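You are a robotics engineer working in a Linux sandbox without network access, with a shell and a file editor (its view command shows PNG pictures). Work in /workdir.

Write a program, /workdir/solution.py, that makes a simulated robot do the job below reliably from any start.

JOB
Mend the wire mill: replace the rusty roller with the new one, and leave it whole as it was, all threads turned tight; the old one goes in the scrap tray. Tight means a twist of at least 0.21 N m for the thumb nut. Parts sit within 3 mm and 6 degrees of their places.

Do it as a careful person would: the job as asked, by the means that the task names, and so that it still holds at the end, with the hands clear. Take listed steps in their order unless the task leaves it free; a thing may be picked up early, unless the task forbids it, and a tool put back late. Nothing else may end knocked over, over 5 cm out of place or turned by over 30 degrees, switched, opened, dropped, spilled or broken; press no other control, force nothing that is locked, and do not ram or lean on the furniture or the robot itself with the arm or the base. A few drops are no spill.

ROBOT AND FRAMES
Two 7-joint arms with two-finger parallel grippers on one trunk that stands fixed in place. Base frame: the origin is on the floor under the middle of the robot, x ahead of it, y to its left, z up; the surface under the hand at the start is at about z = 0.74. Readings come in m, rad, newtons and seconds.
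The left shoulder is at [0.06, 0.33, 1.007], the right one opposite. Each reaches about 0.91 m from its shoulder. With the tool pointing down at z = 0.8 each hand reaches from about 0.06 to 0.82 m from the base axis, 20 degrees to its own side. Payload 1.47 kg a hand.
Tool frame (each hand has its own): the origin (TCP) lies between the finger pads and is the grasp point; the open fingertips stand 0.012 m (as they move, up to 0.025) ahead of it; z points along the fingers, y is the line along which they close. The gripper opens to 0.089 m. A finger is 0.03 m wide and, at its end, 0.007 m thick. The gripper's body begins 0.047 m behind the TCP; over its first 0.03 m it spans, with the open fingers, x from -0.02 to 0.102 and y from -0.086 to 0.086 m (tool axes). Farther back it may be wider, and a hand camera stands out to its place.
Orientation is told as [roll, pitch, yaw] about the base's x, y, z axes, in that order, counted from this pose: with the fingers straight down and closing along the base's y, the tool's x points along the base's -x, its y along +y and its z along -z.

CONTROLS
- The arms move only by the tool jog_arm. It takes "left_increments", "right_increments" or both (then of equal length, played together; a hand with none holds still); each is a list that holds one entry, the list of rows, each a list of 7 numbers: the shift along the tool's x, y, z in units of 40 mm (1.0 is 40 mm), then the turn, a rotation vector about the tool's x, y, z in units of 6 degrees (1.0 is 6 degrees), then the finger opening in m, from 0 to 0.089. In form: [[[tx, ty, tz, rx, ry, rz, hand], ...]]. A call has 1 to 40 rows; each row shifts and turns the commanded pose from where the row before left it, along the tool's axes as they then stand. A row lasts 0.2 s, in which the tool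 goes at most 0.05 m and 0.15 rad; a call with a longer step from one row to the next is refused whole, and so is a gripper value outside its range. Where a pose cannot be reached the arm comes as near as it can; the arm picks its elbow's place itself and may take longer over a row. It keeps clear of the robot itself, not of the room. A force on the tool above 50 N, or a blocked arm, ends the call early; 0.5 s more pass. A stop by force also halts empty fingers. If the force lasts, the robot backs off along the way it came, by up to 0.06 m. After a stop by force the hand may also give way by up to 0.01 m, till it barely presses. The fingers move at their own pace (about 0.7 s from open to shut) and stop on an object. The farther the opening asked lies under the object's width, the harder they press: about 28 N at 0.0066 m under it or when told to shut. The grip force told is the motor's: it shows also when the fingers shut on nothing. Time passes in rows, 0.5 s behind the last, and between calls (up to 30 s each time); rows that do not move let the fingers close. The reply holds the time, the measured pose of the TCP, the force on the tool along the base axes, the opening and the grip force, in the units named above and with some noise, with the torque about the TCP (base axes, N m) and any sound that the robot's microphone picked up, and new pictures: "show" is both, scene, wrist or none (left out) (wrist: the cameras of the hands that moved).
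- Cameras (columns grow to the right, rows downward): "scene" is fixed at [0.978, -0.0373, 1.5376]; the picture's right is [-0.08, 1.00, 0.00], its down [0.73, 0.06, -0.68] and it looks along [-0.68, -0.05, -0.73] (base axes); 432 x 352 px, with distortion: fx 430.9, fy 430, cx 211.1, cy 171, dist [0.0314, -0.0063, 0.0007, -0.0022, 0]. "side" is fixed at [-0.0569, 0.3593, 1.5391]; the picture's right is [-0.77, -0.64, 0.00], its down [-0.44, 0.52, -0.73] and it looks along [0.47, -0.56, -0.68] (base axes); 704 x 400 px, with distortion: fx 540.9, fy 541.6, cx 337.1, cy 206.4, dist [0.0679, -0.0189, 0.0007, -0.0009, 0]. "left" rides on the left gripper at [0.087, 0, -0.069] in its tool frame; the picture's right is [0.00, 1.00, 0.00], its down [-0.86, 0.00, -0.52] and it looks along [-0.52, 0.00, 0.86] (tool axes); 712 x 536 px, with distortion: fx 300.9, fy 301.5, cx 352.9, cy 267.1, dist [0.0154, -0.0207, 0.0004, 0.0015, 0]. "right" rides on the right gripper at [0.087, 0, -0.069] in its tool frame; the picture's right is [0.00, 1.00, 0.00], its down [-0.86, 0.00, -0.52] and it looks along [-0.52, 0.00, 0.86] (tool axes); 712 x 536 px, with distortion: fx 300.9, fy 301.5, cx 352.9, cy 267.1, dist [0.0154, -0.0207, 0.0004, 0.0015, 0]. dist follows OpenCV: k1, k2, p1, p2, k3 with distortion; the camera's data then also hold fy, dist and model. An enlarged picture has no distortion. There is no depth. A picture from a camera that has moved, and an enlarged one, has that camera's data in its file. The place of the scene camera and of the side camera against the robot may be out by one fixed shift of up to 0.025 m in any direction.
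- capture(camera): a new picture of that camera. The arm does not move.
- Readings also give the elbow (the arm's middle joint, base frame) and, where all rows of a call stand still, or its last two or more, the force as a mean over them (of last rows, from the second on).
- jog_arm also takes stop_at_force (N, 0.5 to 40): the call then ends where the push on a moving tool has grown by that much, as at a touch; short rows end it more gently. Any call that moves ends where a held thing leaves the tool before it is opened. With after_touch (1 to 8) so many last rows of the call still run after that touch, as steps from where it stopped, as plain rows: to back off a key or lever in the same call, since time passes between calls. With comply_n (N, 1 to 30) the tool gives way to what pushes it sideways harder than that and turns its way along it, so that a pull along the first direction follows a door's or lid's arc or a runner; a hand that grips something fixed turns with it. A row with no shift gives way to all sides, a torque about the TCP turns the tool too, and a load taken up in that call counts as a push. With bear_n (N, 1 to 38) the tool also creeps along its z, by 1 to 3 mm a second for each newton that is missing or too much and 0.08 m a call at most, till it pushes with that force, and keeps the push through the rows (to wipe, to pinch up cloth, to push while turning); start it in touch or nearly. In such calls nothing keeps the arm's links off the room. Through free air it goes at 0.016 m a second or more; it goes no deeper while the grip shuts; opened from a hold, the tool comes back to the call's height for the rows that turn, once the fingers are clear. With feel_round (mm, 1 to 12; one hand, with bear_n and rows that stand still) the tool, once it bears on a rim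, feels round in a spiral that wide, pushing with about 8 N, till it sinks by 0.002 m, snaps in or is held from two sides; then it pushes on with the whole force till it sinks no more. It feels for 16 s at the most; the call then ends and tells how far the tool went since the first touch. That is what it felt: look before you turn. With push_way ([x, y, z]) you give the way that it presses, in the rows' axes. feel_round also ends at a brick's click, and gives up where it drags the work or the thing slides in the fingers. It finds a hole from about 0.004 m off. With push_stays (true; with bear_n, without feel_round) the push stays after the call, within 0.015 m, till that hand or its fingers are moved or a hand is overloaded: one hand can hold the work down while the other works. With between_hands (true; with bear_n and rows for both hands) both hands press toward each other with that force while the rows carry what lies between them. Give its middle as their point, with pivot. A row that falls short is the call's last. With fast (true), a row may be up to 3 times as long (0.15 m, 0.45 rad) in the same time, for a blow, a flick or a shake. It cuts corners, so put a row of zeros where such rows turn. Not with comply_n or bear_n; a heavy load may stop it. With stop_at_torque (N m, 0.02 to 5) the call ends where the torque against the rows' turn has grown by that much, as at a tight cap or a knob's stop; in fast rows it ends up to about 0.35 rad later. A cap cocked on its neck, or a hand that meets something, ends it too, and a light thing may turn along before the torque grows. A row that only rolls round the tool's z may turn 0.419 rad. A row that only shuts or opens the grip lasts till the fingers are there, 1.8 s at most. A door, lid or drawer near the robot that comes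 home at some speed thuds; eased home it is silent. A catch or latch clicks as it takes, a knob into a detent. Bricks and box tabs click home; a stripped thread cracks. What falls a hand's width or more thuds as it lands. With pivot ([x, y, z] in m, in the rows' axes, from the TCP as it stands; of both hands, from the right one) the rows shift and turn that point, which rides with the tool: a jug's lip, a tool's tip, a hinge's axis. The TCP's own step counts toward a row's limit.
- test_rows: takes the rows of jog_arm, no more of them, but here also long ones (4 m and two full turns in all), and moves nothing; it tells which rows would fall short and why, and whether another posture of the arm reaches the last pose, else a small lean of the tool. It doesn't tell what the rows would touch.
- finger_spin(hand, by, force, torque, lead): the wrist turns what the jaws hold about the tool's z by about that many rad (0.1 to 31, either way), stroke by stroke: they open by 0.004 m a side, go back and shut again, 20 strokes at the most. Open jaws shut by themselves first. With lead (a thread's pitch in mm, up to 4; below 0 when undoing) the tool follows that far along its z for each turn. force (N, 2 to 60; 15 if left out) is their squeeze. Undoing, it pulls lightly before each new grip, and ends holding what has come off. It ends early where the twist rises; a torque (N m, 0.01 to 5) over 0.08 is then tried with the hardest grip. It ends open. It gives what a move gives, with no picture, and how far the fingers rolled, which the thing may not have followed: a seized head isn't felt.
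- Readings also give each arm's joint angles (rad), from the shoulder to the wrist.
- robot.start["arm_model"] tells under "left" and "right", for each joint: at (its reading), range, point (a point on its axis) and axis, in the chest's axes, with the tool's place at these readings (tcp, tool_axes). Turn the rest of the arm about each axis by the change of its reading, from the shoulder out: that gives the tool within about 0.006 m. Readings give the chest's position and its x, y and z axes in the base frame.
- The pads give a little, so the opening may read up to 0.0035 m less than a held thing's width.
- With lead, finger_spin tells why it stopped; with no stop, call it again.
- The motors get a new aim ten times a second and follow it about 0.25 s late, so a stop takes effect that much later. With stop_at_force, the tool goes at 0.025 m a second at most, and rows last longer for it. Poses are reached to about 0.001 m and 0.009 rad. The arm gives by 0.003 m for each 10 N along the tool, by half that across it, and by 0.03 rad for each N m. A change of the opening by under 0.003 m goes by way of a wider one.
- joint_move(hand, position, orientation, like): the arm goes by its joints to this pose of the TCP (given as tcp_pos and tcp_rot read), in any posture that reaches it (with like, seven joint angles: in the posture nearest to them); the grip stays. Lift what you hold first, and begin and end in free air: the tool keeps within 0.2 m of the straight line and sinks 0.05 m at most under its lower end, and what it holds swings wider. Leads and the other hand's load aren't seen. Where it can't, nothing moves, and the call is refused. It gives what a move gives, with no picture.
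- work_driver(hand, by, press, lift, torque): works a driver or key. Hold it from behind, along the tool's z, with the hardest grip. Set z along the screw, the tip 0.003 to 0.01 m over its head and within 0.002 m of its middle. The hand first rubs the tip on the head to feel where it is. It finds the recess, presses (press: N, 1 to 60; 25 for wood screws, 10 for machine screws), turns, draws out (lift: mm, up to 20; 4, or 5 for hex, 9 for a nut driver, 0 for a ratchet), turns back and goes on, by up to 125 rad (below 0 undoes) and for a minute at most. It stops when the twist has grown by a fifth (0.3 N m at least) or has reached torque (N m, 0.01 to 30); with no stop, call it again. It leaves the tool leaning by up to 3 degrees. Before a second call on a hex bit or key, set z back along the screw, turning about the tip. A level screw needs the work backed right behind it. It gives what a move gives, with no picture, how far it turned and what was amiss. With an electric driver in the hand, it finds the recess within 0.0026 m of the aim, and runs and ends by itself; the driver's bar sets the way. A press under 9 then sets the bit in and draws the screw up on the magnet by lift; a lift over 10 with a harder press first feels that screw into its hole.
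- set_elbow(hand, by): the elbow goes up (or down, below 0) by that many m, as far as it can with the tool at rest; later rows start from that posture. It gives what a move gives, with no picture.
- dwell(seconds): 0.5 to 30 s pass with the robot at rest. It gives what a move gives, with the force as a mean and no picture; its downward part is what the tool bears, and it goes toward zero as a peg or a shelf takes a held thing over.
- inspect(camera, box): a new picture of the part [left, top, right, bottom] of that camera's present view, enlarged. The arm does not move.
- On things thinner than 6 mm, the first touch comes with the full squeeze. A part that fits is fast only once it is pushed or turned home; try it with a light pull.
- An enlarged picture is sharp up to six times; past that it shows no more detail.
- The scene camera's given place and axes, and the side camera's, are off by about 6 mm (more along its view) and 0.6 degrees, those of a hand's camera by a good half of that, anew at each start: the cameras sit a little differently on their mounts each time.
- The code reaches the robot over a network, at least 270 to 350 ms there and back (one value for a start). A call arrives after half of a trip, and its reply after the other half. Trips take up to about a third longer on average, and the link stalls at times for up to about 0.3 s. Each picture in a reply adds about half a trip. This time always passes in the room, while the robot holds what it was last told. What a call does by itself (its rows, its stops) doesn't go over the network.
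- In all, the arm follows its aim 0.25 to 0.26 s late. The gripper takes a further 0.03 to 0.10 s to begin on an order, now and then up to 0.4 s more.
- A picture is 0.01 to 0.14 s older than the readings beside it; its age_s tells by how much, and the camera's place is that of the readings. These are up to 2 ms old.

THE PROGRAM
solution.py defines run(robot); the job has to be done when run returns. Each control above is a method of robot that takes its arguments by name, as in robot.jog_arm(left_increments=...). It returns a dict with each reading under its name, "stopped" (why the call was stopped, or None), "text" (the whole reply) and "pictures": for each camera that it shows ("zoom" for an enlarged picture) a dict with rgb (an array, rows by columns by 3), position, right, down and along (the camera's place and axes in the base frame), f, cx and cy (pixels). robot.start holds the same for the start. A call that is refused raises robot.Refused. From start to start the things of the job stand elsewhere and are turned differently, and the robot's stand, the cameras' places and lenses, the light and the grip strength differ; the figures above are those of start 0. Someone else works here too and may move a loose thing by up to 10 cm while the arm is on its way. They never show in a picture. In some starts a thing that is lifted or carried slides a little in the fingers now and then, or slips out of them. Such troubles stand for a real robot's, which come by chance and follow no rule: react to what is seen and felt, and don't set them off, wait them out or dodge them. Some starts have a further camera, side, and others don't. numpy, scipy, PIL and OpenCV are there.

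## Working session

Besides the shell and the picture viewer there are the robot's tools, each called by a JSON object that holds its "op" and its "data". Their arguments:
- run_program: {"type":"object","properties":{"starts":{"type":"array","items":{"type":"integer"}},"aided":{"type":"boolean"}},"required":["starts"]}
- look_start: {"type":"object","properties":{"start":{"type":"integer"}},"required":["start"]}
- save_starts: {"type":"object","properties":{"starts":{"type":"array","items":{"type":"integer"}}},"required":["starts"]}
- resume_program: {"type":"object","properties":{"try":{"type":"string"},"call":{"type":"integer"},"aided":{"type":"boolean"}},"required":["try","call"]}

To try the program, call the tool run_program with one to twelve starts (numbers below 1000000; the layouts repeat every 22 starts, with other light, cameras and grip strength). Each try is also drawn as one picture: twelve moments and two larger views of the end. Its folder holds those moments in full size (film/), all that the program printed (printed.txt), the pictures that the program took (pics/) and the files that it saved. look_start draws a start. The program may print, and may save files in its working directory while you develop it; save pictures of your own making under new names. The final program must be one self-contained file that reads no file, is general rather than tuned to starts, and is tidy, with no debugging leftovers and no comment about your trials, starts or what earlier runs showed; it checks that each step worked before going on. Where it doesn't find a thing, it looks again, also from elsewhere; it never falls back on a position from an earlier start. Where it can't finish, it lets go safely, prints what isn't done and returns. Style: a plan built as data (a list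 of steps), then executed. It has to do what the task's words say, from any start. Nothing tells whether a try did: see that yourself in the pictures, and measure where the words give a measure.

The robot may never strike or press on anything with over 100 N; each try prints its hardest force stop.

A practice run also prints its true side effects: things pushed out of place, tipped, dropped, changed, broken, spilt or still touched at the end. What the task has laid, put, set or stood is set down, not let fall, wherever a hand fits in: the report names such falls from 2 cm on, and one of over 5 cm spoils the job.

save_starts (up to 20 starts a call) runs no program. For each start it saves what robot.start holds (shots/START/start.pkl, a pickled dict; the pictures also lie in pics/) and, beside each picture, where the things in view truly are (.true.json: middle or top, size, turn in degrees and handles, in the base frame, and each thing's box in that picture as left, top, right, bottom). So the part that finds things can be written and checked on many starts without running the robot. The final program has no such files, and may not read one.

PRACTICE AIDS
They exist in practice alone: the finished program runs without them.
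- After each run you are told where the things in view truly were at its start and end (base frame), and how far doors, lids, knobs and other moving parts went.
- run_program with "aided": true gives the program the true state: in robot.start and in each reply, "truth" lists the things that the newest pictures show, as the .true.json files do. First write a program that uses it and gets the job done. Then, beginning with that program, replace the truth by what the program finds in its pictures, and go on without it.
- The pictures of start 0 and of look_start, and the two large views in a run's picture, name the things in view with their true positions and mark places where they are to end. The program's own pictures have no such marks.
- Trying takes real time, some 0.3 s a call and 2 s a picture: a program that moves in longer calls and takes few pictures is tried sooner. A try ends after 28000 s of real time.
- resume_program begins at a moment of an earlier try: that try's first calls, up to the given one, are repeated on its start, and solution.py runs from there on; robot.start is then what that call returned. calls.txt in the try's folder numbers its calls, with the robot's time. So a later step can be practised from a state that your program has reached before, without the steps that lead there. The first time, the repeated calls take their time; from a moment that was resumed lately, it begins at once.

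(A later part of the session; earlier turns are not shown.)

```bash
cd /workdir && sed -n 286,358p src/e_job.py; cat dev/phys.py; cat dev/pb.sh
```

```text
    def free_spots(self, arm, up):
        """Yields poses on bare table where this hand can leave its part, the best first."""
        part, terrain, held = arm.load, self.terrain(), arm.tool @ arm.hold
        lie = part.shape.resting(righted(pose(-held[:3, 3]) @ held, up))
        centres = apply(self.mill.pose, grid(*[np.arange(-end, end, 0.015) for end in WORK_AREA], 0))
        other = next(other for other in self.arms if other is not arm)
        shared = norm(centres[:, :2] - other.shoulder[:2], axis=1) < 0.78
        outline = apply(lie, part.shape.skin[::len(part.shape.skin) // 30]) * (1, 1, 0)
        near_leaflet = 0 if self.leaflet.pose is None else ramp(
            apply(inv(self.leaflet.pose), centres)[:, 1], -0.25, -0.1)
        spots = []
        for turn in np.arange(-180, 180, 15) * DEG:
            points = (centres[:, None] + apply(pose(yaw=turn), outline)).reshape(-1, 3)
            edge, rough, *heights = [values.reshape(len(centres), -1) for values in (
                self.outside(points, 0.06), self.roughness(points),
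                *(terrain.heights(points, margin) for margin in (0.018, 0.03, 0.04)))]
            crowding = (np.max(heights, axis=2) > TABLE_HEIGHT + MM).sum(axis=0)
            costs = (norm(centres[:, :2] - held[:2, 3], axis=1) + 0.04 * abs(turn) + 0.15 * shared
                     + 0.4 * rough.mean(axis=1) + 0.1 * crowding ** 2 + 2 * edge.max(axis=1)
                     + 0.08 * near_leaflet)
            spots += [(costs[k], *centres[k, :2], turn)
                      for k in np.flatnonzero((crowding < 3) & (edge.max(axis=1) < 0.06))]
        for _, x, y, turn in sorted(spots):
            spot = pose((x, y, 0), turn) @ lie
            tool = spot @ inv(arm.hold)
            if (arm.strain(tool) < 0.88 and self.misgiving(tool) < 0.2
                    and terrain.headroom(tool, hand_skin(arm.clear), 0.015) > -8 * MM):
                yield spot

    def best_spot(self, arm, goals, arms):
        """A free spot for the held part, from which it can be taken on towards its goals."""
        part, grip = arm.load, inv(arm.hold)
        for up in [up for _, up in releases(part.shape, grip, arm.clear)[:4]] + [-grip[:3, 2]]:
            spots = self.free_spots(arm, up)
            first = next(spots, None)
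            if first is None:
                continue
            after = inv(first) @ part.shape.lying(first)
            ways = self.prospects(part, first @ after, goals, arms) if goals else []
            ways = [way for way in ways[:8] if way.cost < ways[0].cost + 2]
            for spot in chain([first], spots) if ways else ():
                if any(way.arm.strain(spot @ after @ way.grip) < 0.95
                       and self.fitted(way, part, spot @ after) for way in ways):
                    return spot
            return first
        raise Trouble(f"there is no free spot for the {part.name}")

    def park(self, arm, goals=(), arms=()):
        """Puts the held part down on the table, as nearly the right way up as the hand can."""
        part = arm.load
        if part.fell_at is not None:
            self.check_hold(arm)
        for _ in range(4):
            spot = self.best_spot(arm, goals, arms)
            note("spot", part.name, describe(inv(self.mill.pose) @ spot), describe(spot @ inv(arm.hold) @ DOWN))  #DEV
            self.failed.append(spot @ inv(arm.hold))
            self.travel(arm, arm.above(spot @ inv(arm.hold), 0.04))
            _, clear = self.check_hold(arm)
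            arm.settle(arm.above(spot @ inv(arm.hold), 0.035), 3 * MM)
            if self.lower(arm, spot):
                self.failed.pop()
                self.let_go(arm)
                part.pose = part.shape.lying(part.pose)
                part.fell_at = None if clear and lean(part.shape.plain(spot)) < DEG else spot[:2, 3]
                self.follow_up(part, self.look(arm))
                return
        raise Trouble(f"the {part.name} does not come down on the table")

    def check_seat(self, part, view):
        """Makes sure by a view that a part sits in its seat; if not, it counts as fallen."""
        seat = self.seat(part)
        score, found = self.sight(part, view, seat, spread(3, 3, 3, 2, 2, 2))
        if score < 0.5 or norm(found[:3, 3] - seat[:3, 3]) > 3 * MM:
"""my own physics bench: drops parts on their way and lets the handling code get them back (perception is truth plus noise)"""
import sys; ARGS=sys.argv[1:]
exec(open('/workdir/dev/fake.py').read().split("if __name__")[0])
import mujoco, traceback
SNAP='/tmp/snaps.pkl'
def collect():
    global F,Job
    out=[]
    for n in eval(ARGS[1]):
        F=Fake(n); J=Job; Job=lambda r:F.job; jog=F.jog_arm; step=[0]
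        def spy(**k):
            h='left' if 'left_increments' in k else 'right'; rows=k[h+'_increments'][0]; a=[a for a in F.job.arms if a.side==h][0]
            if h in F.held and a.load and len(k)==1:
                T=F.tool[h]
                for r in rows:
                    N=T@twist(np.array(r[:6])*np.repeat([.04,6*DEG],3))
                    if norm(N[:3,3]-T[:3,3])>.004: out.append(dict(n=n,step=step[0],side=h,T=T,N=N,held=F.held[h],true=dict(F.true),mounted=[p.name for p in F.job.mounted()],fitter=F.job.fitter.side,known={k:t.pose for k,t in F.job.things.items()}))
                    T=N
            return jog(**k)
        F.jog_arm=spy; F.job.survey()
        for i,(what,f,a) in enumerate(PLAN[1:],1): step[0]=i; f(F.job,*a)
        Job=J; print(n,len(out),'sim %.0f'%F.t,'picks',F.picks,'gap',F.gap,'cpu %.0f'%time.process_time(),flush=True)
    pickle.dump(out,open(SNAP+ARGS[2],'wb'))
def quat(T): return np.roll(Rotation.from_matrix(T[:3,:3]).as_quat(),1)
def S(v): return ' '.join('%.6f'%x for x in v)
def geoms(solids,T=np.eye(4),extra=''):
    o=''
    for s in solids:
        if s.hollow: continue
        if s.axis is None: o+=f'<geom type="box" size="{S(s.half)}" pos="{S(apply(T,s.centre))}" quat="{S(quat(T))}" {extra}/>'
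        else: o+=f'<geom type="cylinder" size="{s.half[1]} {s.half[s.axis]}" pos="{S(apply(T,s.centre))}" quat="{S(quat(T@tilt(pitch=np.pi/2*(s.axis==0))))}" {extra}/>'
    return o
class Capped(Exception): pass
class Phys(Fake):
    def __init__(s,snap,seed):
        Fake.__init__(s,snap['n']); s.rng=rng=np.random.default_rng(seed); job=s.job; s.true=dict(snap['true']); M=s.M; h=snap['side']; name,H=snap['held']; s.name=name
        job.fitter=[a for a in job.arms if a.side==snap['fitter']][0]; job.roughness=lambda p:np.zeros(len(p))
        for k,t in job.things.items(): t.pose=snap['known'][k]; t.mounted=k in snap['mounted']
        job.leaflet.pose=s.true['leaflet']@pose((*rng.normal(0,LEAFERR,2),0),rng.normal(0,LEAFERR*2))
        for a in job.arms: s.tool[a.side]=snap['T'] if a.side==h else a.rest(); s.wind[a.side]=a.polar(s.tool[a.side])[3]; s.w[a.side]=.03 if a.side==h else .041; a.opening=SHUT if a.side==h else .041
        for a in job.arms: a.read(s.reply())
        arm=job.busy=[a for a in job.arms if a.side==h][0]; arm.load,arm.hold=job.things[name],H
        s.true[name]=snap['T']@H; s.free=[p.name for p in job.parts if not p.mounted]
        L=s.true['leaflet']; sheet=L@pose((0,-.0945,0))@tilt(np.pi/2-LEAFLET_LEAN)
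        w=geoms([box(350,290,(-30,0))],M@pose((0,.02,0)),'name="table"')+geoms([box(600,100,(-30,0))],M@pose((0,.36,-.0001)))+geoms([Solid((-215,215),(0,305),(-2,0))],sheet,'name="leaflet"')+geoms(TRAY.solids,s.true['scrap tray'])
        stud=[x for x in MILL.solids if x.half[0]<.004]
        w+=geoms([x for x in MILL.solids if x not in stud],M)+geoms(stud,M,'contype="2" conaffinity="2"')
        for p in job.parts:
            if p.mounted: w+=geoms(p.shape.solids,s.true[p.name]); continue
            P=s.true[p.name]; bits='' if 'roller' not in p.name else 'contype="3" conaffinity="3"'
            w+=f'<body name="{p.name}" pos="{S(P[:3,3])}" quat="{S(quat(P))}"><freejoint/>{geoms(p.shape.solids,extra=bits+" density=%s"%(chr(34)+"8000"+chr(34)))}</body>'
        T=snap['T']; fing=''
        for sg in (-1,1):
            so=[Solid((-15,15),(0,sg*7),(9.6,24.6)),Solid((-15,15),(0,sg*12),(-10,9.6)),Solid((-15,15),(sg*2,sg*26),(-25,-10)),Solid((-15,15),(sg*10,sg*40),(-60,-25))]
            fing+=f'<body name="f{sg}" gravcomp="1"><joint name="j{sg}" type="slide" axis="0 {sg} 0" range="0 .0445" armature="1" damping="120"/>'+geoms(so,extra='contype="4" conaffinity="3" friction="1.1 .006 .0001" condim="4" mass=".02"')+'</body>'
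        body=geoms([box(34,48,(-230,-47)),Solid((20,110),(-18,18),(-130,-58)),post(0,0,(-300,-205),100)],extra='contype="4" conaffinity="3" mass=".3"')
        xml=f'''<mujoco><option timestep=".002" integrator="implicitfast" cone="elliptic" impratio="10"/><default><geom friction=".45 .002 .00005" condim="6" solref=".005 1" solimp=".98 .995 .001"/></default>
        <worldbody>{w}<body name="aim" mocap="true" pos="{S(T[:3,3])}" quat="{S(quat(T))}"/><body name="hand" gravcomp="1" pos="{S(T[:3,3])}" quat="{S(quat(T))}"><freejoint/><inertial pos="0 0 0" mass="3" diaginertia=".03 .03 .03"/>{body}{fing}</body></worldbody>
        <equality><weld body1="aim" body2="hand" solref="-1500 -80" solimp=".95 .95 .001" torquescale="1"/><joint joint1="j-1" joint2="j1" solref=".004 1" solimp=".99 .99 .001"/></equality>
        <actuator><position joint="j1" kp="17000" forcerange="-56 56"/></actuator></mujoco>'''
        s.m=mujoco.MjModel.from_xml_string(xml); s.d=d=mujoco.MjData(s.m); s.hand=h; s.aim=T; s.knock=0; s.hard=0; s.drops=0
        s.mine={s.m.body(b).id for b in ('hand','f-1','f1')}; s.hb=s.m.body('hand').id
        for j in ('j-1','j1'): d.joint(j).qpos=.0165
        d.ctrl[0]=.0165+rng.uniform(0,.003); v=(snap['N'][:3,3]-T[:3,3])/.2; a=s.m.body(name).dofadr[0]; d.qvel[a:a+3]=v; d.qvel[a+3:a+6]=rng.normal(0,1,3); a=s.m.body('hand').dofadr[0]; d.qvel[a:a+3]=v
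        s.go(snap['N'],.2); s.go(raised(snap['N'],.003),1); d.ctrl[0]=.01; s.go(s.aim,3); s.sync(); s.landed=s.true[name]; s.t=0; s.knock=s.hard=0
        for a in job.arms: a.read(s.reply())
    def body(s,n):
        b=s.d.body(n); T=np.eye(4); T[:3,:3]=b.xmat.reshape(3,3); T[:3,3]=b.xpos; return T
    def sync(s):
        for n in s.free: s.true[n]=s.body(n)
        h=s.hand; a=[a for a in s.job.arms if a.side==h][0]; s.tool[h]=s.body('hand'); s.w[h]=float(2*s.d.joint('j1').qpos[0]); s.wind[h]+=wrap(a.polar(s.tool[h])[3]-s.wind[h])
    def force(s): return -s.d.efc_force[:3].copy()
    def go(s,T,dur,stop=None):
        q0,q1=quat(s.aim),quat(T); q1=q1*np.sign(q0@q1+1e-12); p0=s.aim[:3,3].copy(); n=max(int(dur/.01),1)
        for i in range(1,n+1):
            s.d.mocap_pos[0]=p0+(T[:3,3]-p0)*i/n; q=q0+(q1-q0)*i/n; s.d.mocap_quat[0]=q/norm(q); mujoco.mj_step(s.m,s.d,5); s.t+=.01
            if stop and i%2==0:
                why=stop(s.force())
                if why: s.aim=s.body('aim'); return why
        s.aim=T
    def switch(s,h):
        if h==s.hand: return
        s.hand=h; T=s.aim=s.tool[h]; a=s.m.jnt_qposadr[s.m.body('hand').jntadr[0]]; s.d.qpos[a:a+7]=np.r_[T[:3,3],quat(T)]; s.d.mocap_pos[0]=T[:3,3]; s.d.mocap_quat[0]=quat(T)
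        for j in ('j-1','j1'): s.d.joint(j).qpos=s.w[h]/2
        s.d.ctrl[0]=s.w[h]/2; mujoco.mj_forward(s.m,s.d)
    def capture(s,camera):
        s.pics+=1; return Fake.capture(s,camera)
    pics=0
    def jog_arm(s,left_increments=None,right_increments=None,stop_at_force=None,stop_at_torque=None,bear_n=None,push_way=None):
        h='left' if left_increments else 'right'; rows=(left_increments or right_increments)[0]; a=[a for a in s.job.arms if a.side==h][0]; s.switch(h)
        if s.t>900: raise Capped()
        f0=s.force(); why=None; avg=[f0]
        def stop(f):
            avg[0]=.6*avg[0]+.4*f; f=avg[0]; s.hard=max(s.hard,norm(f)) if not bear_n else s.hard
            if norm(f)>50: return 'force'
            if stop_at_force and norm(f-f0)>stop_at_force and way@(f-f0)*SIGN>.5*stop_at_force: return 'asked'
        for r in rows:
            d=np.array(r[:6])*np.repeat([.04,6*DEG],3); assert norm(d[:3])<=.05 and norm(d[3:])<=(.419 if not d[[0,1,3,4]].any() else .15),d
            T=s.aim@twist(d); way=T[:3,3]-s.aim[:3,3]; way/=norm(way)+1e-9
            if a.headway(T)<-.002: note('OUT OF REACH'); break
            dur=max(.2,norm(d[:3])/.025 if stop_at_force else 0)
            if abs(s.d.ctrl[0]-r[6]/2)>1e-5: s.d.ctrl[0]=r[6]/2; dur=.6
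            if bear_n:
                for _ in range(3): s.go(raised(s.aim,-np.clip((bear_n+SIGN*s.force()[2])*1e-5,-.001,.001)),.04)
                T=s.aim@twist(d)
            why=s.go(T,dur,stop)
            if why: break
        if why=='force': s.aim=s.body('hand')
        s.go(s.aim,.4); s.sync(); s.t+=.45
        return s.reply(why)
SIGN=-1; LEAFERR=.005
def noisy(thing,k=1):
    T=F.true[thing.name]; return T if thing.shape in (MILL,TRAY) else T@twist(F.rng.normal(0,1,6)*np.repeat([.0005,.6*DEG],3)*k)
def p_sight(self,thing,view,guess,leeway):
    T=noisy(thing,.4)
    T=min((T@x for x in (thing.shape.symmetries if thing.shape is not NUT else [pose(yaw=a*DEG) for a in range(0,360,3)])),key=lambda T:distance(guess,T)); e=np.abs(untwist(inv(guess)@T))
    return Sighting(.9,T) if (e<1.2*leeway+spread(2,2,2,3,3,3)).all() else Sighting(.1,guess)
def p_polish(self,thing,view,guess):
    T=noisy(thing,1+(thing.fell_at is not None))
    if norm(T[:3,3]-guess[:3,3])>.014 or T[2,3]<.7: return UNSEEN
    if thing.fell_at is None and min(lean(T@x) for x in thing.shape.symmetries)>8*DEG: return UNSEEN
    still=thing.shape.lying(T)
    return Sighting(.9,still if distance(still,T)<.004 else T)
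def p_search(self,thing,views,centre,radius):
    T=F.true[thing.name]
    return p_polish(self,thing,None,T) if views and norm(T[:2,3]-centre)<radius*1.2 else UNSEEN
class Done(Exception): pass
def test(i,snaps,verbose=False):
    global F,note
    rng=np.random.default_rng(i); snap=snaps[rng.integers(len(snaps))]; log=[]
    def note(*a):
        log.append(a[0] if a else '')
        if verbose and not str(a[0]).startswith(('    jog','settle','view')): print('%6.1f'%F.t,*a,'   TRUE',describe(F.true[F.name]))
    F=Phys(snap,i); job=F.job; part=job.things[F.name]; t0=time.process_time(); land=inv(F.M)@F.landed
    where='(%4.0f %4.0f %3.0f) lean %3.0f'%(*land[:3,3]*1e3,min(lean(land@x) for x in part.shape.symmetries)/DEG)
    def finish():
        if part.mounted: return
        if 'rusty' in part.name: return job.scrap(part.name)
        if snap['step']<6 and job.gap(part,part.pose)<.015: job.take_out(part.name)
        if part.shape is NUT:
            arm=job.fetch_for_seat(part); job.travel(arm,job.over_stud(part,1,.028)); job.line_up(arm,np.zeros(3))
        else: job.put_in(part.name)
    why=[]; res='FAIL'
    if F.landed[2,3]<.7: res='floor'
    elif F.w[F.hand]>.024: res='held'
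    else:
      for _ in range(ATTEMPTS):
        try: job.get_ready(); finish(); res='ok'; break
        except Trouble as e: why.append(str(e).replace(part.name,'#')); note('TROUBLE',e)
        except Capped: res='CAP'; break
        except Exception: res='CRASH'; traceback.print_exc(); break
    print(i,res,'L%d s%d'%(snap['n'],snap['step']),part.name[:7],where,'t %.0f parks %d drags %d hard %.0f cpu %.0f'%(F.t,log.count('spot'),log.count('drag'),F.hard,time.process_time()-t0),*dict.fromkeys(why),flush=True)
if __name__=='__main__':
    if ARGS[0]=='collect': collect()
    else:
        snaps=[x for k in 'ab' for x in pickle.load(open(SNAP+k,'rb'))]; Bench.sight=p_sight; Bench.polish=p_polish; Bench.search=p_search; note_view=lambda *a:None
        for i in eval(ARGS[0]): test(i,snaps,len(ARGS)>1)
#!/bin/bash
# usage: pb.sh from to
export OMP_NUM_THREADS=1; cd /workdir
FK=/tmp/fk python3 dev/phys.py "range($1,$2,2)" > /tmp/pa.log 2>&1 &
FK=/tmp/fk2 python3 dev/phys.py "range($1+1,$2,2)" > /tmp/pb.log 2>&1; wait
sort -n /tmp/pa.log /tmp/pb.log > /tmp/p.log
awk '{print $2}' /tmp/p.log | sort | uniq -c | tr '\n' ' '; echo
```

```bash
cd /workdir && cat src/c_arm.py src/d_bench.py
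```

```text
# ------------------------------------------------------------------ arms

DOWN = np.diag([-1.0, 1.0, -1.0, 1.0])
ARM_LENGTH = 0.6483                     # from the shoulder to the wrist
HAND_LENGTH, WRIST_OFFSET = 0.247, 0.076
ROLL_RANGE = 2.6                        # of the last joint, either way
OPEN, AJAR, SHUT = 0.048, 0.041, 0.02   # the fingers, for all but the thinnest grips


def between(start, end, step):
    """Poses from one to another, at most a step and a row's turn apart."""
    change = untwist(inv(start) @ end)
    count = math.ceil(max(norm(change[:3]) / step, norm(change[3:]) / 0.14, 1))
    turns = [twist([0, 0, 0, *change[3:] * k / count]) for k in range(1, count + 1)]
    return [start @ pose(change[:3] * k / count) @ turn for k, turn in enumerate(turns, 1)]


class Arm:
    """One arm with its camera. Its wind is the hand's yaw, counted from the way the arm points."""

    def __init__(self, robot, side):
        self.robot, self.side = robot, side
        start, model = robot.start, robot.start["arm_model"][side]
        self.shoulder = start["chest position"] + np.array(model["point"][0]) @ start["chest axes"]
        self.pan_sign = np.sign(model["axis"][0][2])
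        self.roll_sign = np.sign(np.dot(model["axis"][6], model["tool_axes"][2]))
        self.read(start)
        self.opening = min(self.width, 0.089)
        self.mount = np.zeros(6)
        self.load = self.hold = None    # the thing in the hand, and its pose in the tool frame
        self.first_view = View(start["pictures"][side], self.mount, self.body())
        self.camera_to_tool = inv(self.first_view.reported) @ self.tool

    def read(self, reply):
        self.tool = np.eye(4)
        self.tool[:3, :3] = Rotation.from_euler("xyz", reply[self.side + "_tcp_rot"]).as_matrix()
        self.tool[:3, 3] = reply[self.side + "_tcp_pos"]
        self.tool = self.tool @ DOWN
        self.width = reply[self.side + "_gripper_width"]
        self.torque = reply[self.side + "_ft_torque"][2]
        self.joints = reply[self.side + "_joint angles"]
        self.last_joint = self.joints[6] * self.roll_sign

    def body(self):
        return self.tool, gripper(round(self.width / MM))

    def skin(self):
        """Points on the hand and its load, in the tool frame."""
        if self.load:
            return np.r_[hand_skin(self.clear), apply(self.hold, self.load.shape.skin)]
        return hand_skin(max(self.opening, OPEN))

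    @property
    def clear(self):
        """The opening that frees what the fingers hold."""
        return round(self.opening + AJAR - SHUT, 3)

    def look(self):
        picture = self.robot.capture(camera=self.side)["pictures"][self.side]
        view = View(picture, self.mount, None)
        self.tool = view.reported @ self.camera_to_tool
        view.hand = self.body()
        return view

    def holds_something(self):
        return self.width > self.opening + 4 * MM

    # -- reach

    def polar(self, tool):
        """Radius, bearing, height and wind of a tool pose."""
        x, y = tool[:2, 3] - self.shoulder[:2]
        bearing = math.atan2(y, x)
        wind = (heading(tool @ DOWN) - bearing) % TURN
        return np.array([math.hypot(x, y), bearing, tool[2, 3], wind])

    def unpolar(self, radius, bearing, height, wind, *slant):
        place = self.shoulder[:2] + radius * np.array([np.cos(bearing), np.sin(bearing)])
        level = pose((*place, height), bearing + wind)
        return (level @ twist([0, 0, 0, *slant]) if slant else level) @ DOWN

    def wrist(self, tool):
        """Where the wrist is for a tool pose, as seen from the shoulder."""
        axis = tool[:3, 2]
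        behind = tool[:3, 3] - HAND_LENGTH * axis - self.shoulder
        across = behind - (behind @ axis) * axis
        return behind - WRIST_OFFSET * across / norm(across)

    def headway(self, tool):
        """How much higher than a pose the hand can get."""
        x, y, z = self.wrist(tool)
        return math.sqrt(max(ARM_LENGTH ** 2 - x * x - y * y, 0)) - z

    def strain(self, tool):
        """How awkward a pose is for this arm; over 1 it is out of reach."""
        wrist = self.wrist(tool)
        if norm(wrist) > ARM_LENGTH - MM:
            return np.inf
        _, bearing, _, wind = self.polar(tool)
        inward = -bearing * np.sign(self.shoulder[1])
        return max(abs(wind - np.pi) / (135 * DEG - 0.7 * lean(tool @ DOWN)), inward / (80 * DEG),
                   0.15 / norm(wrist[:2]), (norm(wrist) - 0.45) / 0.22)

    def above(self, tool, height):
        """A pose raised by a height, or by as much as the arm can."""
        return raised(tool, np.clip(self.headway(tool), 0, height))

    def behind(self, tool, distance):
        """A pose drawn back along the fingers by a distance, or by as much as the arm can."""
        return tool @ pose((0, 0, -np.clip(self.headway(tool), 0, distance)))

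    def drawn_in(self, tool):
        """A pose moved level towards the shoulder, if that is what it takes to reach it."""
        x, y, z = self.wrist(tool)
        share = math.sqrt(max((ARM_LENGTH - MM) ** 2 - z * z, 0) / (x * x + y * y))
        return pose(min(share - 1, 0) * np.array([x, y, 0])) @ tool

    def lookout(self, place, height, wind):
        """The upright pose at this height that is nearest to a place."""
        radius, bearing = self.polar(pose((*place, 0)))[:2]
        rise = height + HAND_LENGTH - self.shoulder[2]
        farthest = np.sqrt(ARM_LENGTH ** 2 - rise ** 2) + WRIST_OFFSET - 0.02
        return self.unpolar(np.clip(radius, 0.28, farthest), bearing, height, wind)

    def rest(self):
        return self.unpolar(0.3, 25 * DEG * np.sign(self.shoulder[1]), 1.1, np.pi)

    def routes(self, goal):
        """Yields rows of poses that lead to a goal. They differ in where the hand turns."""
        start, end = [np.r_[self.polar(tool), untwist(spun(tool, -heading(tool @ DOWN)) @ DOWN)[3:]]
                      for tool in (self.tool, goal)]
        start[3] += TURN * round((np.pi - self.last_joint - start[3]) / TURN)
        inner = np.r_[0.4, (start[1:3] + end[1:3]) / 2]
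        turn_at = [[np.r_[place[:3], start[3:]], np.r_[place[:3], end[3:]]]
                   for place in (start, end, inner)]
        for corners in [[start, end]] + [[start, *turn, end] for turn in turn_at]:
            points = [start]
            for a, b in zip(corners, corners[1:]):
                change = b - a
                length = np.hypot(change[0], change[1] * max(a[0], b[0]))
                angle = np.hypot(change[1] + change[3], norm(change[4:]))
                count = math.ceil(max(length / 0.025, angle / 0.13, np.abs(change).max()))
                points += list(np.linspace(a, b, count + 1)[1:])
            yield [self.unpolar(*point) for point in points]

    # -- moves

    def swing(self, goal):
        """Goes to an upright pose by the joints, and ends with the elbow squarely over the arm."""
        _, bearing, _, wind = self.polar(goal)
        like = [bearing * self.pan_sign, 0, 0, self.joints[3], 0, self.joints[5],
                (np.pi - wind) * self.roll_sign]
        orientation = Rotation.from_matrix((goal @ DOWN)[:3, :3]).as_euler("xyz")
        reply = self.robot.joint_move(hand=self.side, position=goal[:3, 3].tolist(),
                                      orientation=orientation.tolist(), like=[*map(float, like)])
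        self.read(reply)
        note_reply(self, reply, [], "swing")  #DEV

    def jog(self, steps, opening=None, **stop):
        """Sets the fingers, then makes the steps. Tells whether the stop asked for ended them."""
        if opening is not None and opening != self.opening:
            self.opening, steps = opening, [np.zeros(6), *steps]
        if not len(steps):
            return False
        units = np.repeat([0.04, 6 * DEG], 3)
        rows = [[*map(float, step / units), float(self.opening)] for step in steps]
        reply = self.robot.jog_arm(**{self.side + "_increments": [rows]}, **stop)
        self.read(reply)
        note_reply(self, reply, rows, stop)  #DEV
        if self.load and not self.holds_something():
            raise Trouble(f"the {self.load.name} slipped out of the {self.side} hand")
        if reply["stopped"] and not (stop and "asked" in reply["stopped"]):
            raise Trouble(f"the {self.side} arm was stopped: {reply['stopped']}")
        return bool(reply["stopped"])

    def grip(self, opening):
        self.jog([], opening)

    def follow(self, poses, step=0.035, **stop):
        """Goes through the poses. Tells whether the stop asked for ended the move."""
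        poses = poses[:1] + [p for a, b in zip(poses, poses[1:]) for p in between(a, b, step)]
        while poses:
            poses = between(self.tool, poses[0], step) + poses[1:]
            leg, poses = [self.tool] + poses[:40], poses[40:]
            if self.jog([untwist(inv(a) @ b) for a, b in zip(leg, leg[1:])], **stop):
                return True
            if self.miss(leg[-1]) > 15 * MM:
                raise Trouble(f"the {self.side} arm fell short of its aim")
        return False

    def miss(self, goal):
        return distance(goal, self.tool)

    def settle(self, goal, within=0.5 * MM):
        """Goes to a pose in free air, and corrects what the joints' play leaves over."""
        for _ in range(4):
            if self.miss(goal) > within:
                self.follow([goal], 0.02)
        note("settle", untwist(inv(goal) @ self.tool) / np.repeat([MM, DEG], 3))  #DEV

    def feel(self, goal, force, step=5 * MM):
        """Moves slowly to a pose. Tells whether something held the hand back on the way."""
        return self.follow([goal], step, stop_at_force=force) or self.miss(goal) > 3 * MM

    def roll_room(self, way):
        """How far the hand can still roll clockwise (way 1) or anticlockwise (-1)."""
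        return ROLL_RANGE - way * self.last_joint

    def roll(self, angle, opening, advance=0.0, rate=0.41, **stop):
        """Rolls the hand clockwise. Returns the angle made and whether the stop ended it."""
        before, count = self.last_joint, math.ceil(abs(angle) / rate + 1e-9)
        steps = [np.array([0, 0, advance, 0, 0, angle]) / count] * count
        stopped = self.jog(steps, opening, **stop)
        return self.last_joint - before, stopped


# ------------------------------------------------------------------ what is where

SURVEY_HEIGHT = 1.05                    # the fingers clear the leaflet up here
SURE, FOUND = 0.75, 0.62                # scores of a sighting
THREAD_LENGTH = 8 * MM                  # a nut rises so far till it is off its stud


class Bench:
    """The things on the table, how to find them, and how to move the hands among them."""

    def __init__(self, robot):
        self.arms = [Arm(robot, "left"), Arm(robot, "right")]
        self.fitter = self.busy = None  # the arm that works on the mill; the arm now in use
        self.views = [arm.first_view for arm in self.arms]
        self.things = {thing.name: thing for thing in (
            Thing("mill", MILL), Thing("scrap tray", TRAY), Thing("leaflet", LEAFLET),
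            Thing("new roller", roller("grey"), (0, 0, 75.2)),
            Thing("rusty roller", roller("rust"), (0, 0, 75.2)),
            Thing("grooved roller", roller("dark"), (0, 0, 105.6)),
            Thing("bridge", BRIDGE, (0, 0, 130.5)),
            Thing("crank-side nut", NUT, (STUD_X, 0, 147.5)),
            Thing("other nut", NUT, (-STUD_X, 0, 147.5)))}
        self.mill, self.tray, self.leaflet, new_roller, *self.parts = self.things.values()
        for part in self.parts:
            part.mounted = True
        self.parts.append(new_roller)
        self.terrains = {}
        self.failed = []                # poses of a hand that have not worked out
        self.mistaken = []              # where a fallen part seemed to be, but was not

    def mounted(self):
        return [part for part in self.parts if part.mounted]

    def seat(self, part):
        return self.mill.pose @ part.seat

    def solids(self, thing):
        """The solids to fit: the mill's include the parts that are in it."""
        parts = self.mounted() if thing is self.mill else []
        return thing.shape.solids + [solid.shifted(part.seat[:3, 3])
                                     for part in parts for solid in part.shape.solids]

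    def standing(self, but=None):
        """The things whose place is known, other than those in a hand."""
        left_out = [but, *(arm.load for arm in self.arms), *(self.mounted() * (but is self.mill))]
        return [t for t in self.things.values() if t.pose is not None and t not in left_out]

    def blockers(self, thing):
        """What may hide a thing from a camera."""
        held = [(arm.tool @ arm.hold, arm.load.shape.solids)
                for arm in self.arms if arm.load not in (None, thing)]
        return held + [(other.pose, other.shape.solids) for other in self.standing(thing)]

    def terrain(self, but=None):
        things = self.standing(but)
        key = b"".join(thing.pose.tobytes() for thing in things)
        if key not in self.terrains:
            self.terrains = dict([*self.terrains.items()][-2:] + [(key, Terrain(things))])
        return self.terrains[key]

    # -- seeing

    def look(self, arm):
        view = arm.look()
        note_view(self, arm, view)  #DEV
        return view

    def sight(self, thing, view, guess, leeway):
        """Fits a thing near a guessed pose, and scores it by its edges and colours."""
        blockers = self.blockers(thing)
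        edges, found = view.fit(self.solids(thing), guess, leeway, blockers)
        if found is None:
            return UNSEEN
        colours = view.likeness(thing.shape, found, blockers)
        note("  sight", thing.name, "edges %.2f colours %.2f" % (edges, colours), untwist(inv(guess) @ found) / np.repeat([MM, DEG], 3))  #DEV
        return Sighting((edges + 0.25 * colours) * ramp(colours, 0.1, 0.35), found)

    def gap(self, part, place):
        """How far a part is from the other things; below zero it would sink into the mill."""
        gaps = []
        for other in self.standing(part):
            skin = apply(inv(other.pose) @ place, part.shape.skin)
            gap = min(solid.distance(skin).min() for solid in other.shape.solids)
            gaps.append(gap if other is self.mill or other.mounted else max(gap, 0))
        return min(gaps)

    def plausible(self, part, sighting):
        """A sighting that only counts if the part neither floats nor sinks into anything."""
        if not sighting.score:
            return UNSEEN
        gap = min(self.gap(part, sighting.pose), part.shape.bottom(sighting.pose) - TABLE_HEIGHT)
        return Sighting(sighting.score * ramp(-abs(gap), -10 * MM, -4 * MM), sighting.pose)

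    def unexplained(self, part, view):
        """A view without the edges of the other things."""
        return view.without([(other.pose, other.shape.solids) for other in self.standing(part)
                             if other is not self.leaflet])

    def polish(self, thing, view, guess):
        """The best of several fits about a pose, for either way round."""
        if thing.fell_at is not None:
            return self.polish_fallen(thing, view, guess)
        turns = [0] if thing.shape is NUT else [0, 4, -4, 180, 184, 176]
        return best([self.sight(thing, view, spun(guess, turn * DEG), spread(5, 5, 1, yaw=3))
                     for turn in turns])

    def polish_fallen(self, part, view, guess):
        """The best of several fits about a pose, for any way up and on whatever is under it."""
        shape, eye, nut = part.shape, view.camera[:3, 3], part.shape is NUT

        def on_table(frame):
            """A pose moved along the line of sight till it is on the table."""
            ray = eye - frame[:3, 3]
            return pose(ray * (TABLE_HEIGHT - shape.bottom(frame)) / ray[2]) @ frame

        def fit_still(lie):
            free = spread(7, 7, 1, 10 * (0.2 < abs(lie[2, 2]) < 0.4), 0, 25 * (1 - abs(lie[2, 2])) if nut else 4)
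            return self.plausible(part, self.sight(part, view, lie, turned(free, spun(lie, -heading(lie)))))

        def fit_free(start, scale):
            return self.sight(part, view, start, spread(10, 8, 8, 18, 14, 6 * (not nut)) * scale)

        turns = {NUT: range(0, 360, 45), BRIDGE: [0]}.get(shape, [0, 180])
        flat = [pose(guess[:3, 3], heading(guess) + turn * DEG) for turn in turns]
        lies = [shape.lying(guess)] + [
            on_table(frame @ tilt(roll * DEG)) for roll in shape.rolls
            for frame in (flat[:1] if nut and roll != 90 else flat)]
        still = best([fit_still(lie) for lie in lies])
        if still.score > FOUND and self.gap(part, still.pose) > 12 * MM:
            return still
        askew = [facing(frame, eye) @ tilt(pitch=pitch * DEG) @ tilt(roll * DEG) for frame in flat
                 for roll, pitch in product(*(((0, 40, 140, 180), [0]) if nut else (
                     range(0, 360 if shape is BRIDGE else 180, 45), (0, -35, 35))))]
        starts = [max(frame, on_table(frame), key=lambda start: start[2, 3]) for frame in askew]
        fits = [fit_free(start, 1) for start in [guess, *starts]] + [still]
        free = UNSEEN
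        for _, start in sorted((fit for fit in fits if fit.score), key=lambda fit: -fit.score)[:4]:
            free = best([free, self.plausible(part, best([fit_free(start, scale) for scale in (1, 0.3)]))])
        note("  fallen", part.name, "still %.2f free %.2f" % (still.score, free.score), *[describe(f.pose) for f in (still, free)])  #DEV
        return still if free.score < still.score + 0.05 else free

    def guesses(self, thing, view, centre, radius):
        """Poses that are worth a closer look."""
        blockers, terrain = self.blockers(thing), self.terrain(thing)
        found = view.sweep(thing.shape, centre, radius, blockers, terrain, 5)
        if thing.fell_at is not None:
            for level in (0.014, 0.06, 0.12):
                found += view.sweep(thing.shape, self.mill.pose[:2, 3], 0.11, blockers, terrain, 2,
                                    TABLE_HEIGHT + level)
            found += [raised(self.seat(thing), height) for height in np.arange(0, 0.06, 0.01)]
        taken = [part.pose for part in self.standing(thing) if part.seat is not None] + self.mistaken
        return [guess for guess in found
                if all(norm(guess[:3, 3] - place[:3, 3]) > 0.014 for place in taken)]

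    def search(self, thing, views, centre, radius):
        """The best sighting of a thing within a radius, in the first view to be sure of it."""
        found, fallen = UNSEEN, thing.fell_at is not None
        for view in views:
            view = self.unexplained(thing, view) if fallen else view
            fits = [self.sight(thing, view, guess, spread(9, 9, 1 + 4 * fallen, yaw=6))
                    for guess in self.guesses(thing, view, centre, radius)]
            for _ in range(3 if fallen else 1):
                rough = best(fits)
                if rough.score < (0.2 if fallen else FOUND - 0.15):
                    break
                found = best([found, self.polish(thing, view, rough.pose)] + [rough] * (not fallen))
                fits = [fit for fit in fits if fit.score and apart(fit.pose, rough.pose) > 8 * MM]
            if found.score > SURE:
                break
        note("search", thing.name, "%.2f" % found.score, describe(found.pose))  #DEV
        return found

    def lookouts(self, centre, arms):
        """Yields views of a place from above it, then from all around it."""
        offsets = np.r_[np.zeros((1, 3)), ring(0.2, 0, 4)][:, :2]
        for offset, arm in product(offsets, arms):
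            for wind in (80 * DEG, 280 * DEG):
                self.travel(arm, arm.lookout(centre + offset, SURVEY_HEIGHT, wind))
                yield self.look(arm)

    def find(self, thing, views, centre, radius):
        """Finds a thing in these views, or else goes and looks for it from elsewhere."""
        found = self.search(thing, views, centre, radius)
        carrying = [arm for arm in self.arms if arm.load]
        nearest = sorted(self.arms, key=lambda arm: norm(arm.shoulder[:2] - centre))
        for count, view in enumerate(self.lookouts(centre, carrying or nearest) if found.score < FOUND else ()):
            found = best([found, self.search(thing, [view], centre, max(radius, 0.35))])
            if found.score > (FOUND if count else SURE):
                break
        if found.score < FOUND:
            if thing in self.parts and thing.pose is not None:
                thing.lose(thing.pose)
            raise Trouble(f"the {thing.name} is not to be seen")
        self.believe(thing, found.pose)

    def believe(self, thing, place):
        """Notes where a thing was seen. A fallen part may have dropped back into its seat."""
        if thing.fell_at is None:
            thing.pose = thing.shape.lying(place)
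            return
        thing.pose, seat = thing.shape.plain(place), self.seat(thing)
        height = place[2, 3] - seat[2, 3]
        in_line = thing.shape is NUT or thing.shape is BRIDGE or place[:3, 0] @ seat[:3, 0] > 0
        if (apart(place, seat) < 3 * MM and lean(thing.pose) < 6 * DEG and in_line
                and abs(height) < 3 * MM + THREAD_LENGTH * (thing.shape is NUT)):
            thing.pose, thing.mounted, thing.height, thing.fell_at = seat, True, height, None

    def follow_up(self, thing, view):
        """Brings the pose of a loose thing up to date. Tells whether it was about where believed."""
        before = thing.pose
        found = self.polish(thing, view if thing.fell_at is None else self.unexplained(thing, view), before)
        if found.score < FOUND:
            self.mistaken += [before] * (thing.fell_at is not None)
            self.find(thing, [view], before[:2, 3], 0.14)
            return False
        self.believe(thing, min((found.pose @ turn for turn in thing.shape.symmetries),
                                key=lambda same: distance(before, same)))
        return True

    def calibrate(self, views):
        """Fits the mill's pose and the mounts of the hand cameras to all the views at once."""
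        solids = self.solids(self.mill)
        fits = [(view, view.fit(solids, self.mill.pose, spread(14, 14, 6, 1, 1, 3), []))
                for view in views]
        note("calibrate", [round(fit.score, 2) for _, fit in fits])  #DEV
        seen = [(view, inv(view.camera) @ fit.pose) for view, fit in fits if fit.score > 0.42]
        if sum(view.mount is self.fitter.mount for view, _ in seen) < 3:
            raise Trouble("the mill is not clear in enough views")
        leeway = np.r_[spread(50, 50, yaw=10), np.tile(spread(4, 4, 4, 0.5, 0.5, 0.5), 2)]
        for reach in (0, 0, 3, 2, 2, 2):
            rates, offsets, weights = [], [], []
            for view, alone in seen:
                outline = view.outline(solids, self.mill.pose, [])
                if reach:
                    found, weight = view.nearest_edges(outline, reach)
                else:
                    found = outline.by_pose @ untwist(inv(self.mill.pose) @ view.camera @ alone)
                    weight = np.ones(len(found))
                rates.append(np.hstack([outline.by_pose] + [
                    outline.by_mount * (view.mount is arm.mount) for arm in self.arms]))
                offsets.append(found)
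                weights.append(weight)
            moved = np.concatenate([np.zeros(6)] + [arm.mount for arm in self.arms])
            step = solve(*map(np.concatenate, (rates, offsets, weights)), moved, leeway)
            self.mill.pose = self.mill.pose @ twist(step[:6])
            for arm, change in zip(self.arms, step[6:].reshape(2, 6)):
                arm.mount += change
        note("mill", untwist(self.mill.pose), [round(w.mean(), 2) for w in weights], *[arm.mount / np.repeat([MM, DEG], 3) for arm in self.arms])  #DEV
        for part in self.mounted():
            part.pose = self.seat(part)

    def find_leaflet(self, views):
        """The leaflet is only an obstacle, so its colours place it well enough."""
        self.leaflet.pose = None
        blockers, centre = self.blockers(self.leaflet), self.mill.pose[:2, 3]
        guesses = [guess for view in views
                   for guess in view.sweep(LEAFLET, centre, 0.45, blockers, Terrain([]), 2)]
        scores = [sorted(view.likeness(LEAFLET, guess, blockers) for view in views)[-3:]
                  for guess in guesses]
        scores = np.mean(scores, axis=1)
        note("leaflet", [(round(s, 2), untwist(inv(self.mill.pose) @ g)[[0, 1, 5]].round(3).tolist()) for s, g in sorted(zip(scores, guesses), key=lambda x: -x[0])[:6]])  #DEV
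        if scores.max() > 0.55:
            self.leaflet.pose = guesses[scores.argmax()]

    @cached_property
    def roughness(self):
        """A function that tells how little places on the table look like bare wood."""
        corner, cell, count = self.mill.pose[:2, 3] - 0.4, 5 * MM, 160
        points = np.c_[corner + grid(range(count), range(count)) * cell,
                       np.full(count ** 2, TABLE_HEIGHT)]
        rough = np.ones((count, count))
        for view in self.views:
            pixels, shown = view.project(points, [(self.mill.pose, MILL.solids)])
            energy = cv2.GaussianBlur(view.slopes[..., 0] + view.slopes[..., 2], (0, 0), 2.5)
            odd = np.max([ramp(np.sqrt(energy), 0.012, 0.025)]
                         + [view.colours[name] for name in ("blue", "red", "dark")], axis=0)
            seen = sample(odd, pixels.reshape(count, count, 2))
            rough = np.minimum(rough, np.where(shown.reshape(count, count), seen, 1))
        rough = cv2.dilate(rough, np.ones((5, 5)))
        note_map(rough)  #DEV
        return lambda places: map_coordinates(rough, (places[:, :2] - corner).T / cell, order=0,
                                              mode="nearest")

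    # -- moving about

    def travel(self, arm, goal):
        """Takes a hand to a pose by a low way that is clear, with the other arm out of it."""
        if self.busy not in (arm, None):
            self.travel(self.busy, self.busy.rest())
        self.busy = arm
        if arm.miss(goal) < 2 * MM:
            return
        self.square_up(arm)
        plans = [self.clear_way(arm, route, goal) for route in arm.routes(goal)]
        cost, lack, path = min(plans, key=lambda plan: plan[0])
        note("travel", arm.side, "lack %.4f rows %d top %.3f" % (lack, len(path), max(p[2, 3] for p in path)), np.round([p[0] for p in plans]), arm.polar(goal))  #DEV
        if lack > 4 * MM:
            raise Trouble(f"there is no clear way for the {arm.side} hand")
        arm.follow(path)
        self.square_up(arm)

    def clear_way(self, arm, route, goal):
        """Lifts a route over the things. Returns its cost, the room it lacks, and its poses."""
        terrain, skin = self.terrain(), arm.skin()
        heights = np.array([tool[2, 3] for tool in route])
        lifts = [0.015 - terrain.headroom(tool, skin, 0.022, TABLE_HEIGHT + 0.022) for tool in route]
        wanted = maximum_filter1d(heights + lifts, 3)
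        wanted = np.maximum(wanted, heights[[0, -1]].min() if arm.load else heights)
        path = [arm.drawn_in(raised(tool, lift)) for tool, lift in zip(route, wanted - heights)]
        shifts = np.array([apart(a, b) for a, b in zip(route, path)])
        lack = max([0] + [4 * MM - terrain.headroom(path[k], skin, 6 * MM)
                          for k in np.flatnonzero(shifts > MM)])
        cost = np.sum(1 + 10 * (wanted - TABLE_HEIGHT) + 200 * shifts)
        return cost + 1e5 * lack, lack, path + [goal]

    def square_up(self, arm):
        """Undoes the elbow's drift to one side, if the empty hand has room to sway."""
        if (abs(arm.joints[2]) > 0.5 and not arm.load and arm.tool[2, 2] < -0.99
                and self.terrain().headroom(arm.tool, arm.skin(), 0.02) > 0.018):
            arm.swing(arm.tool)
```

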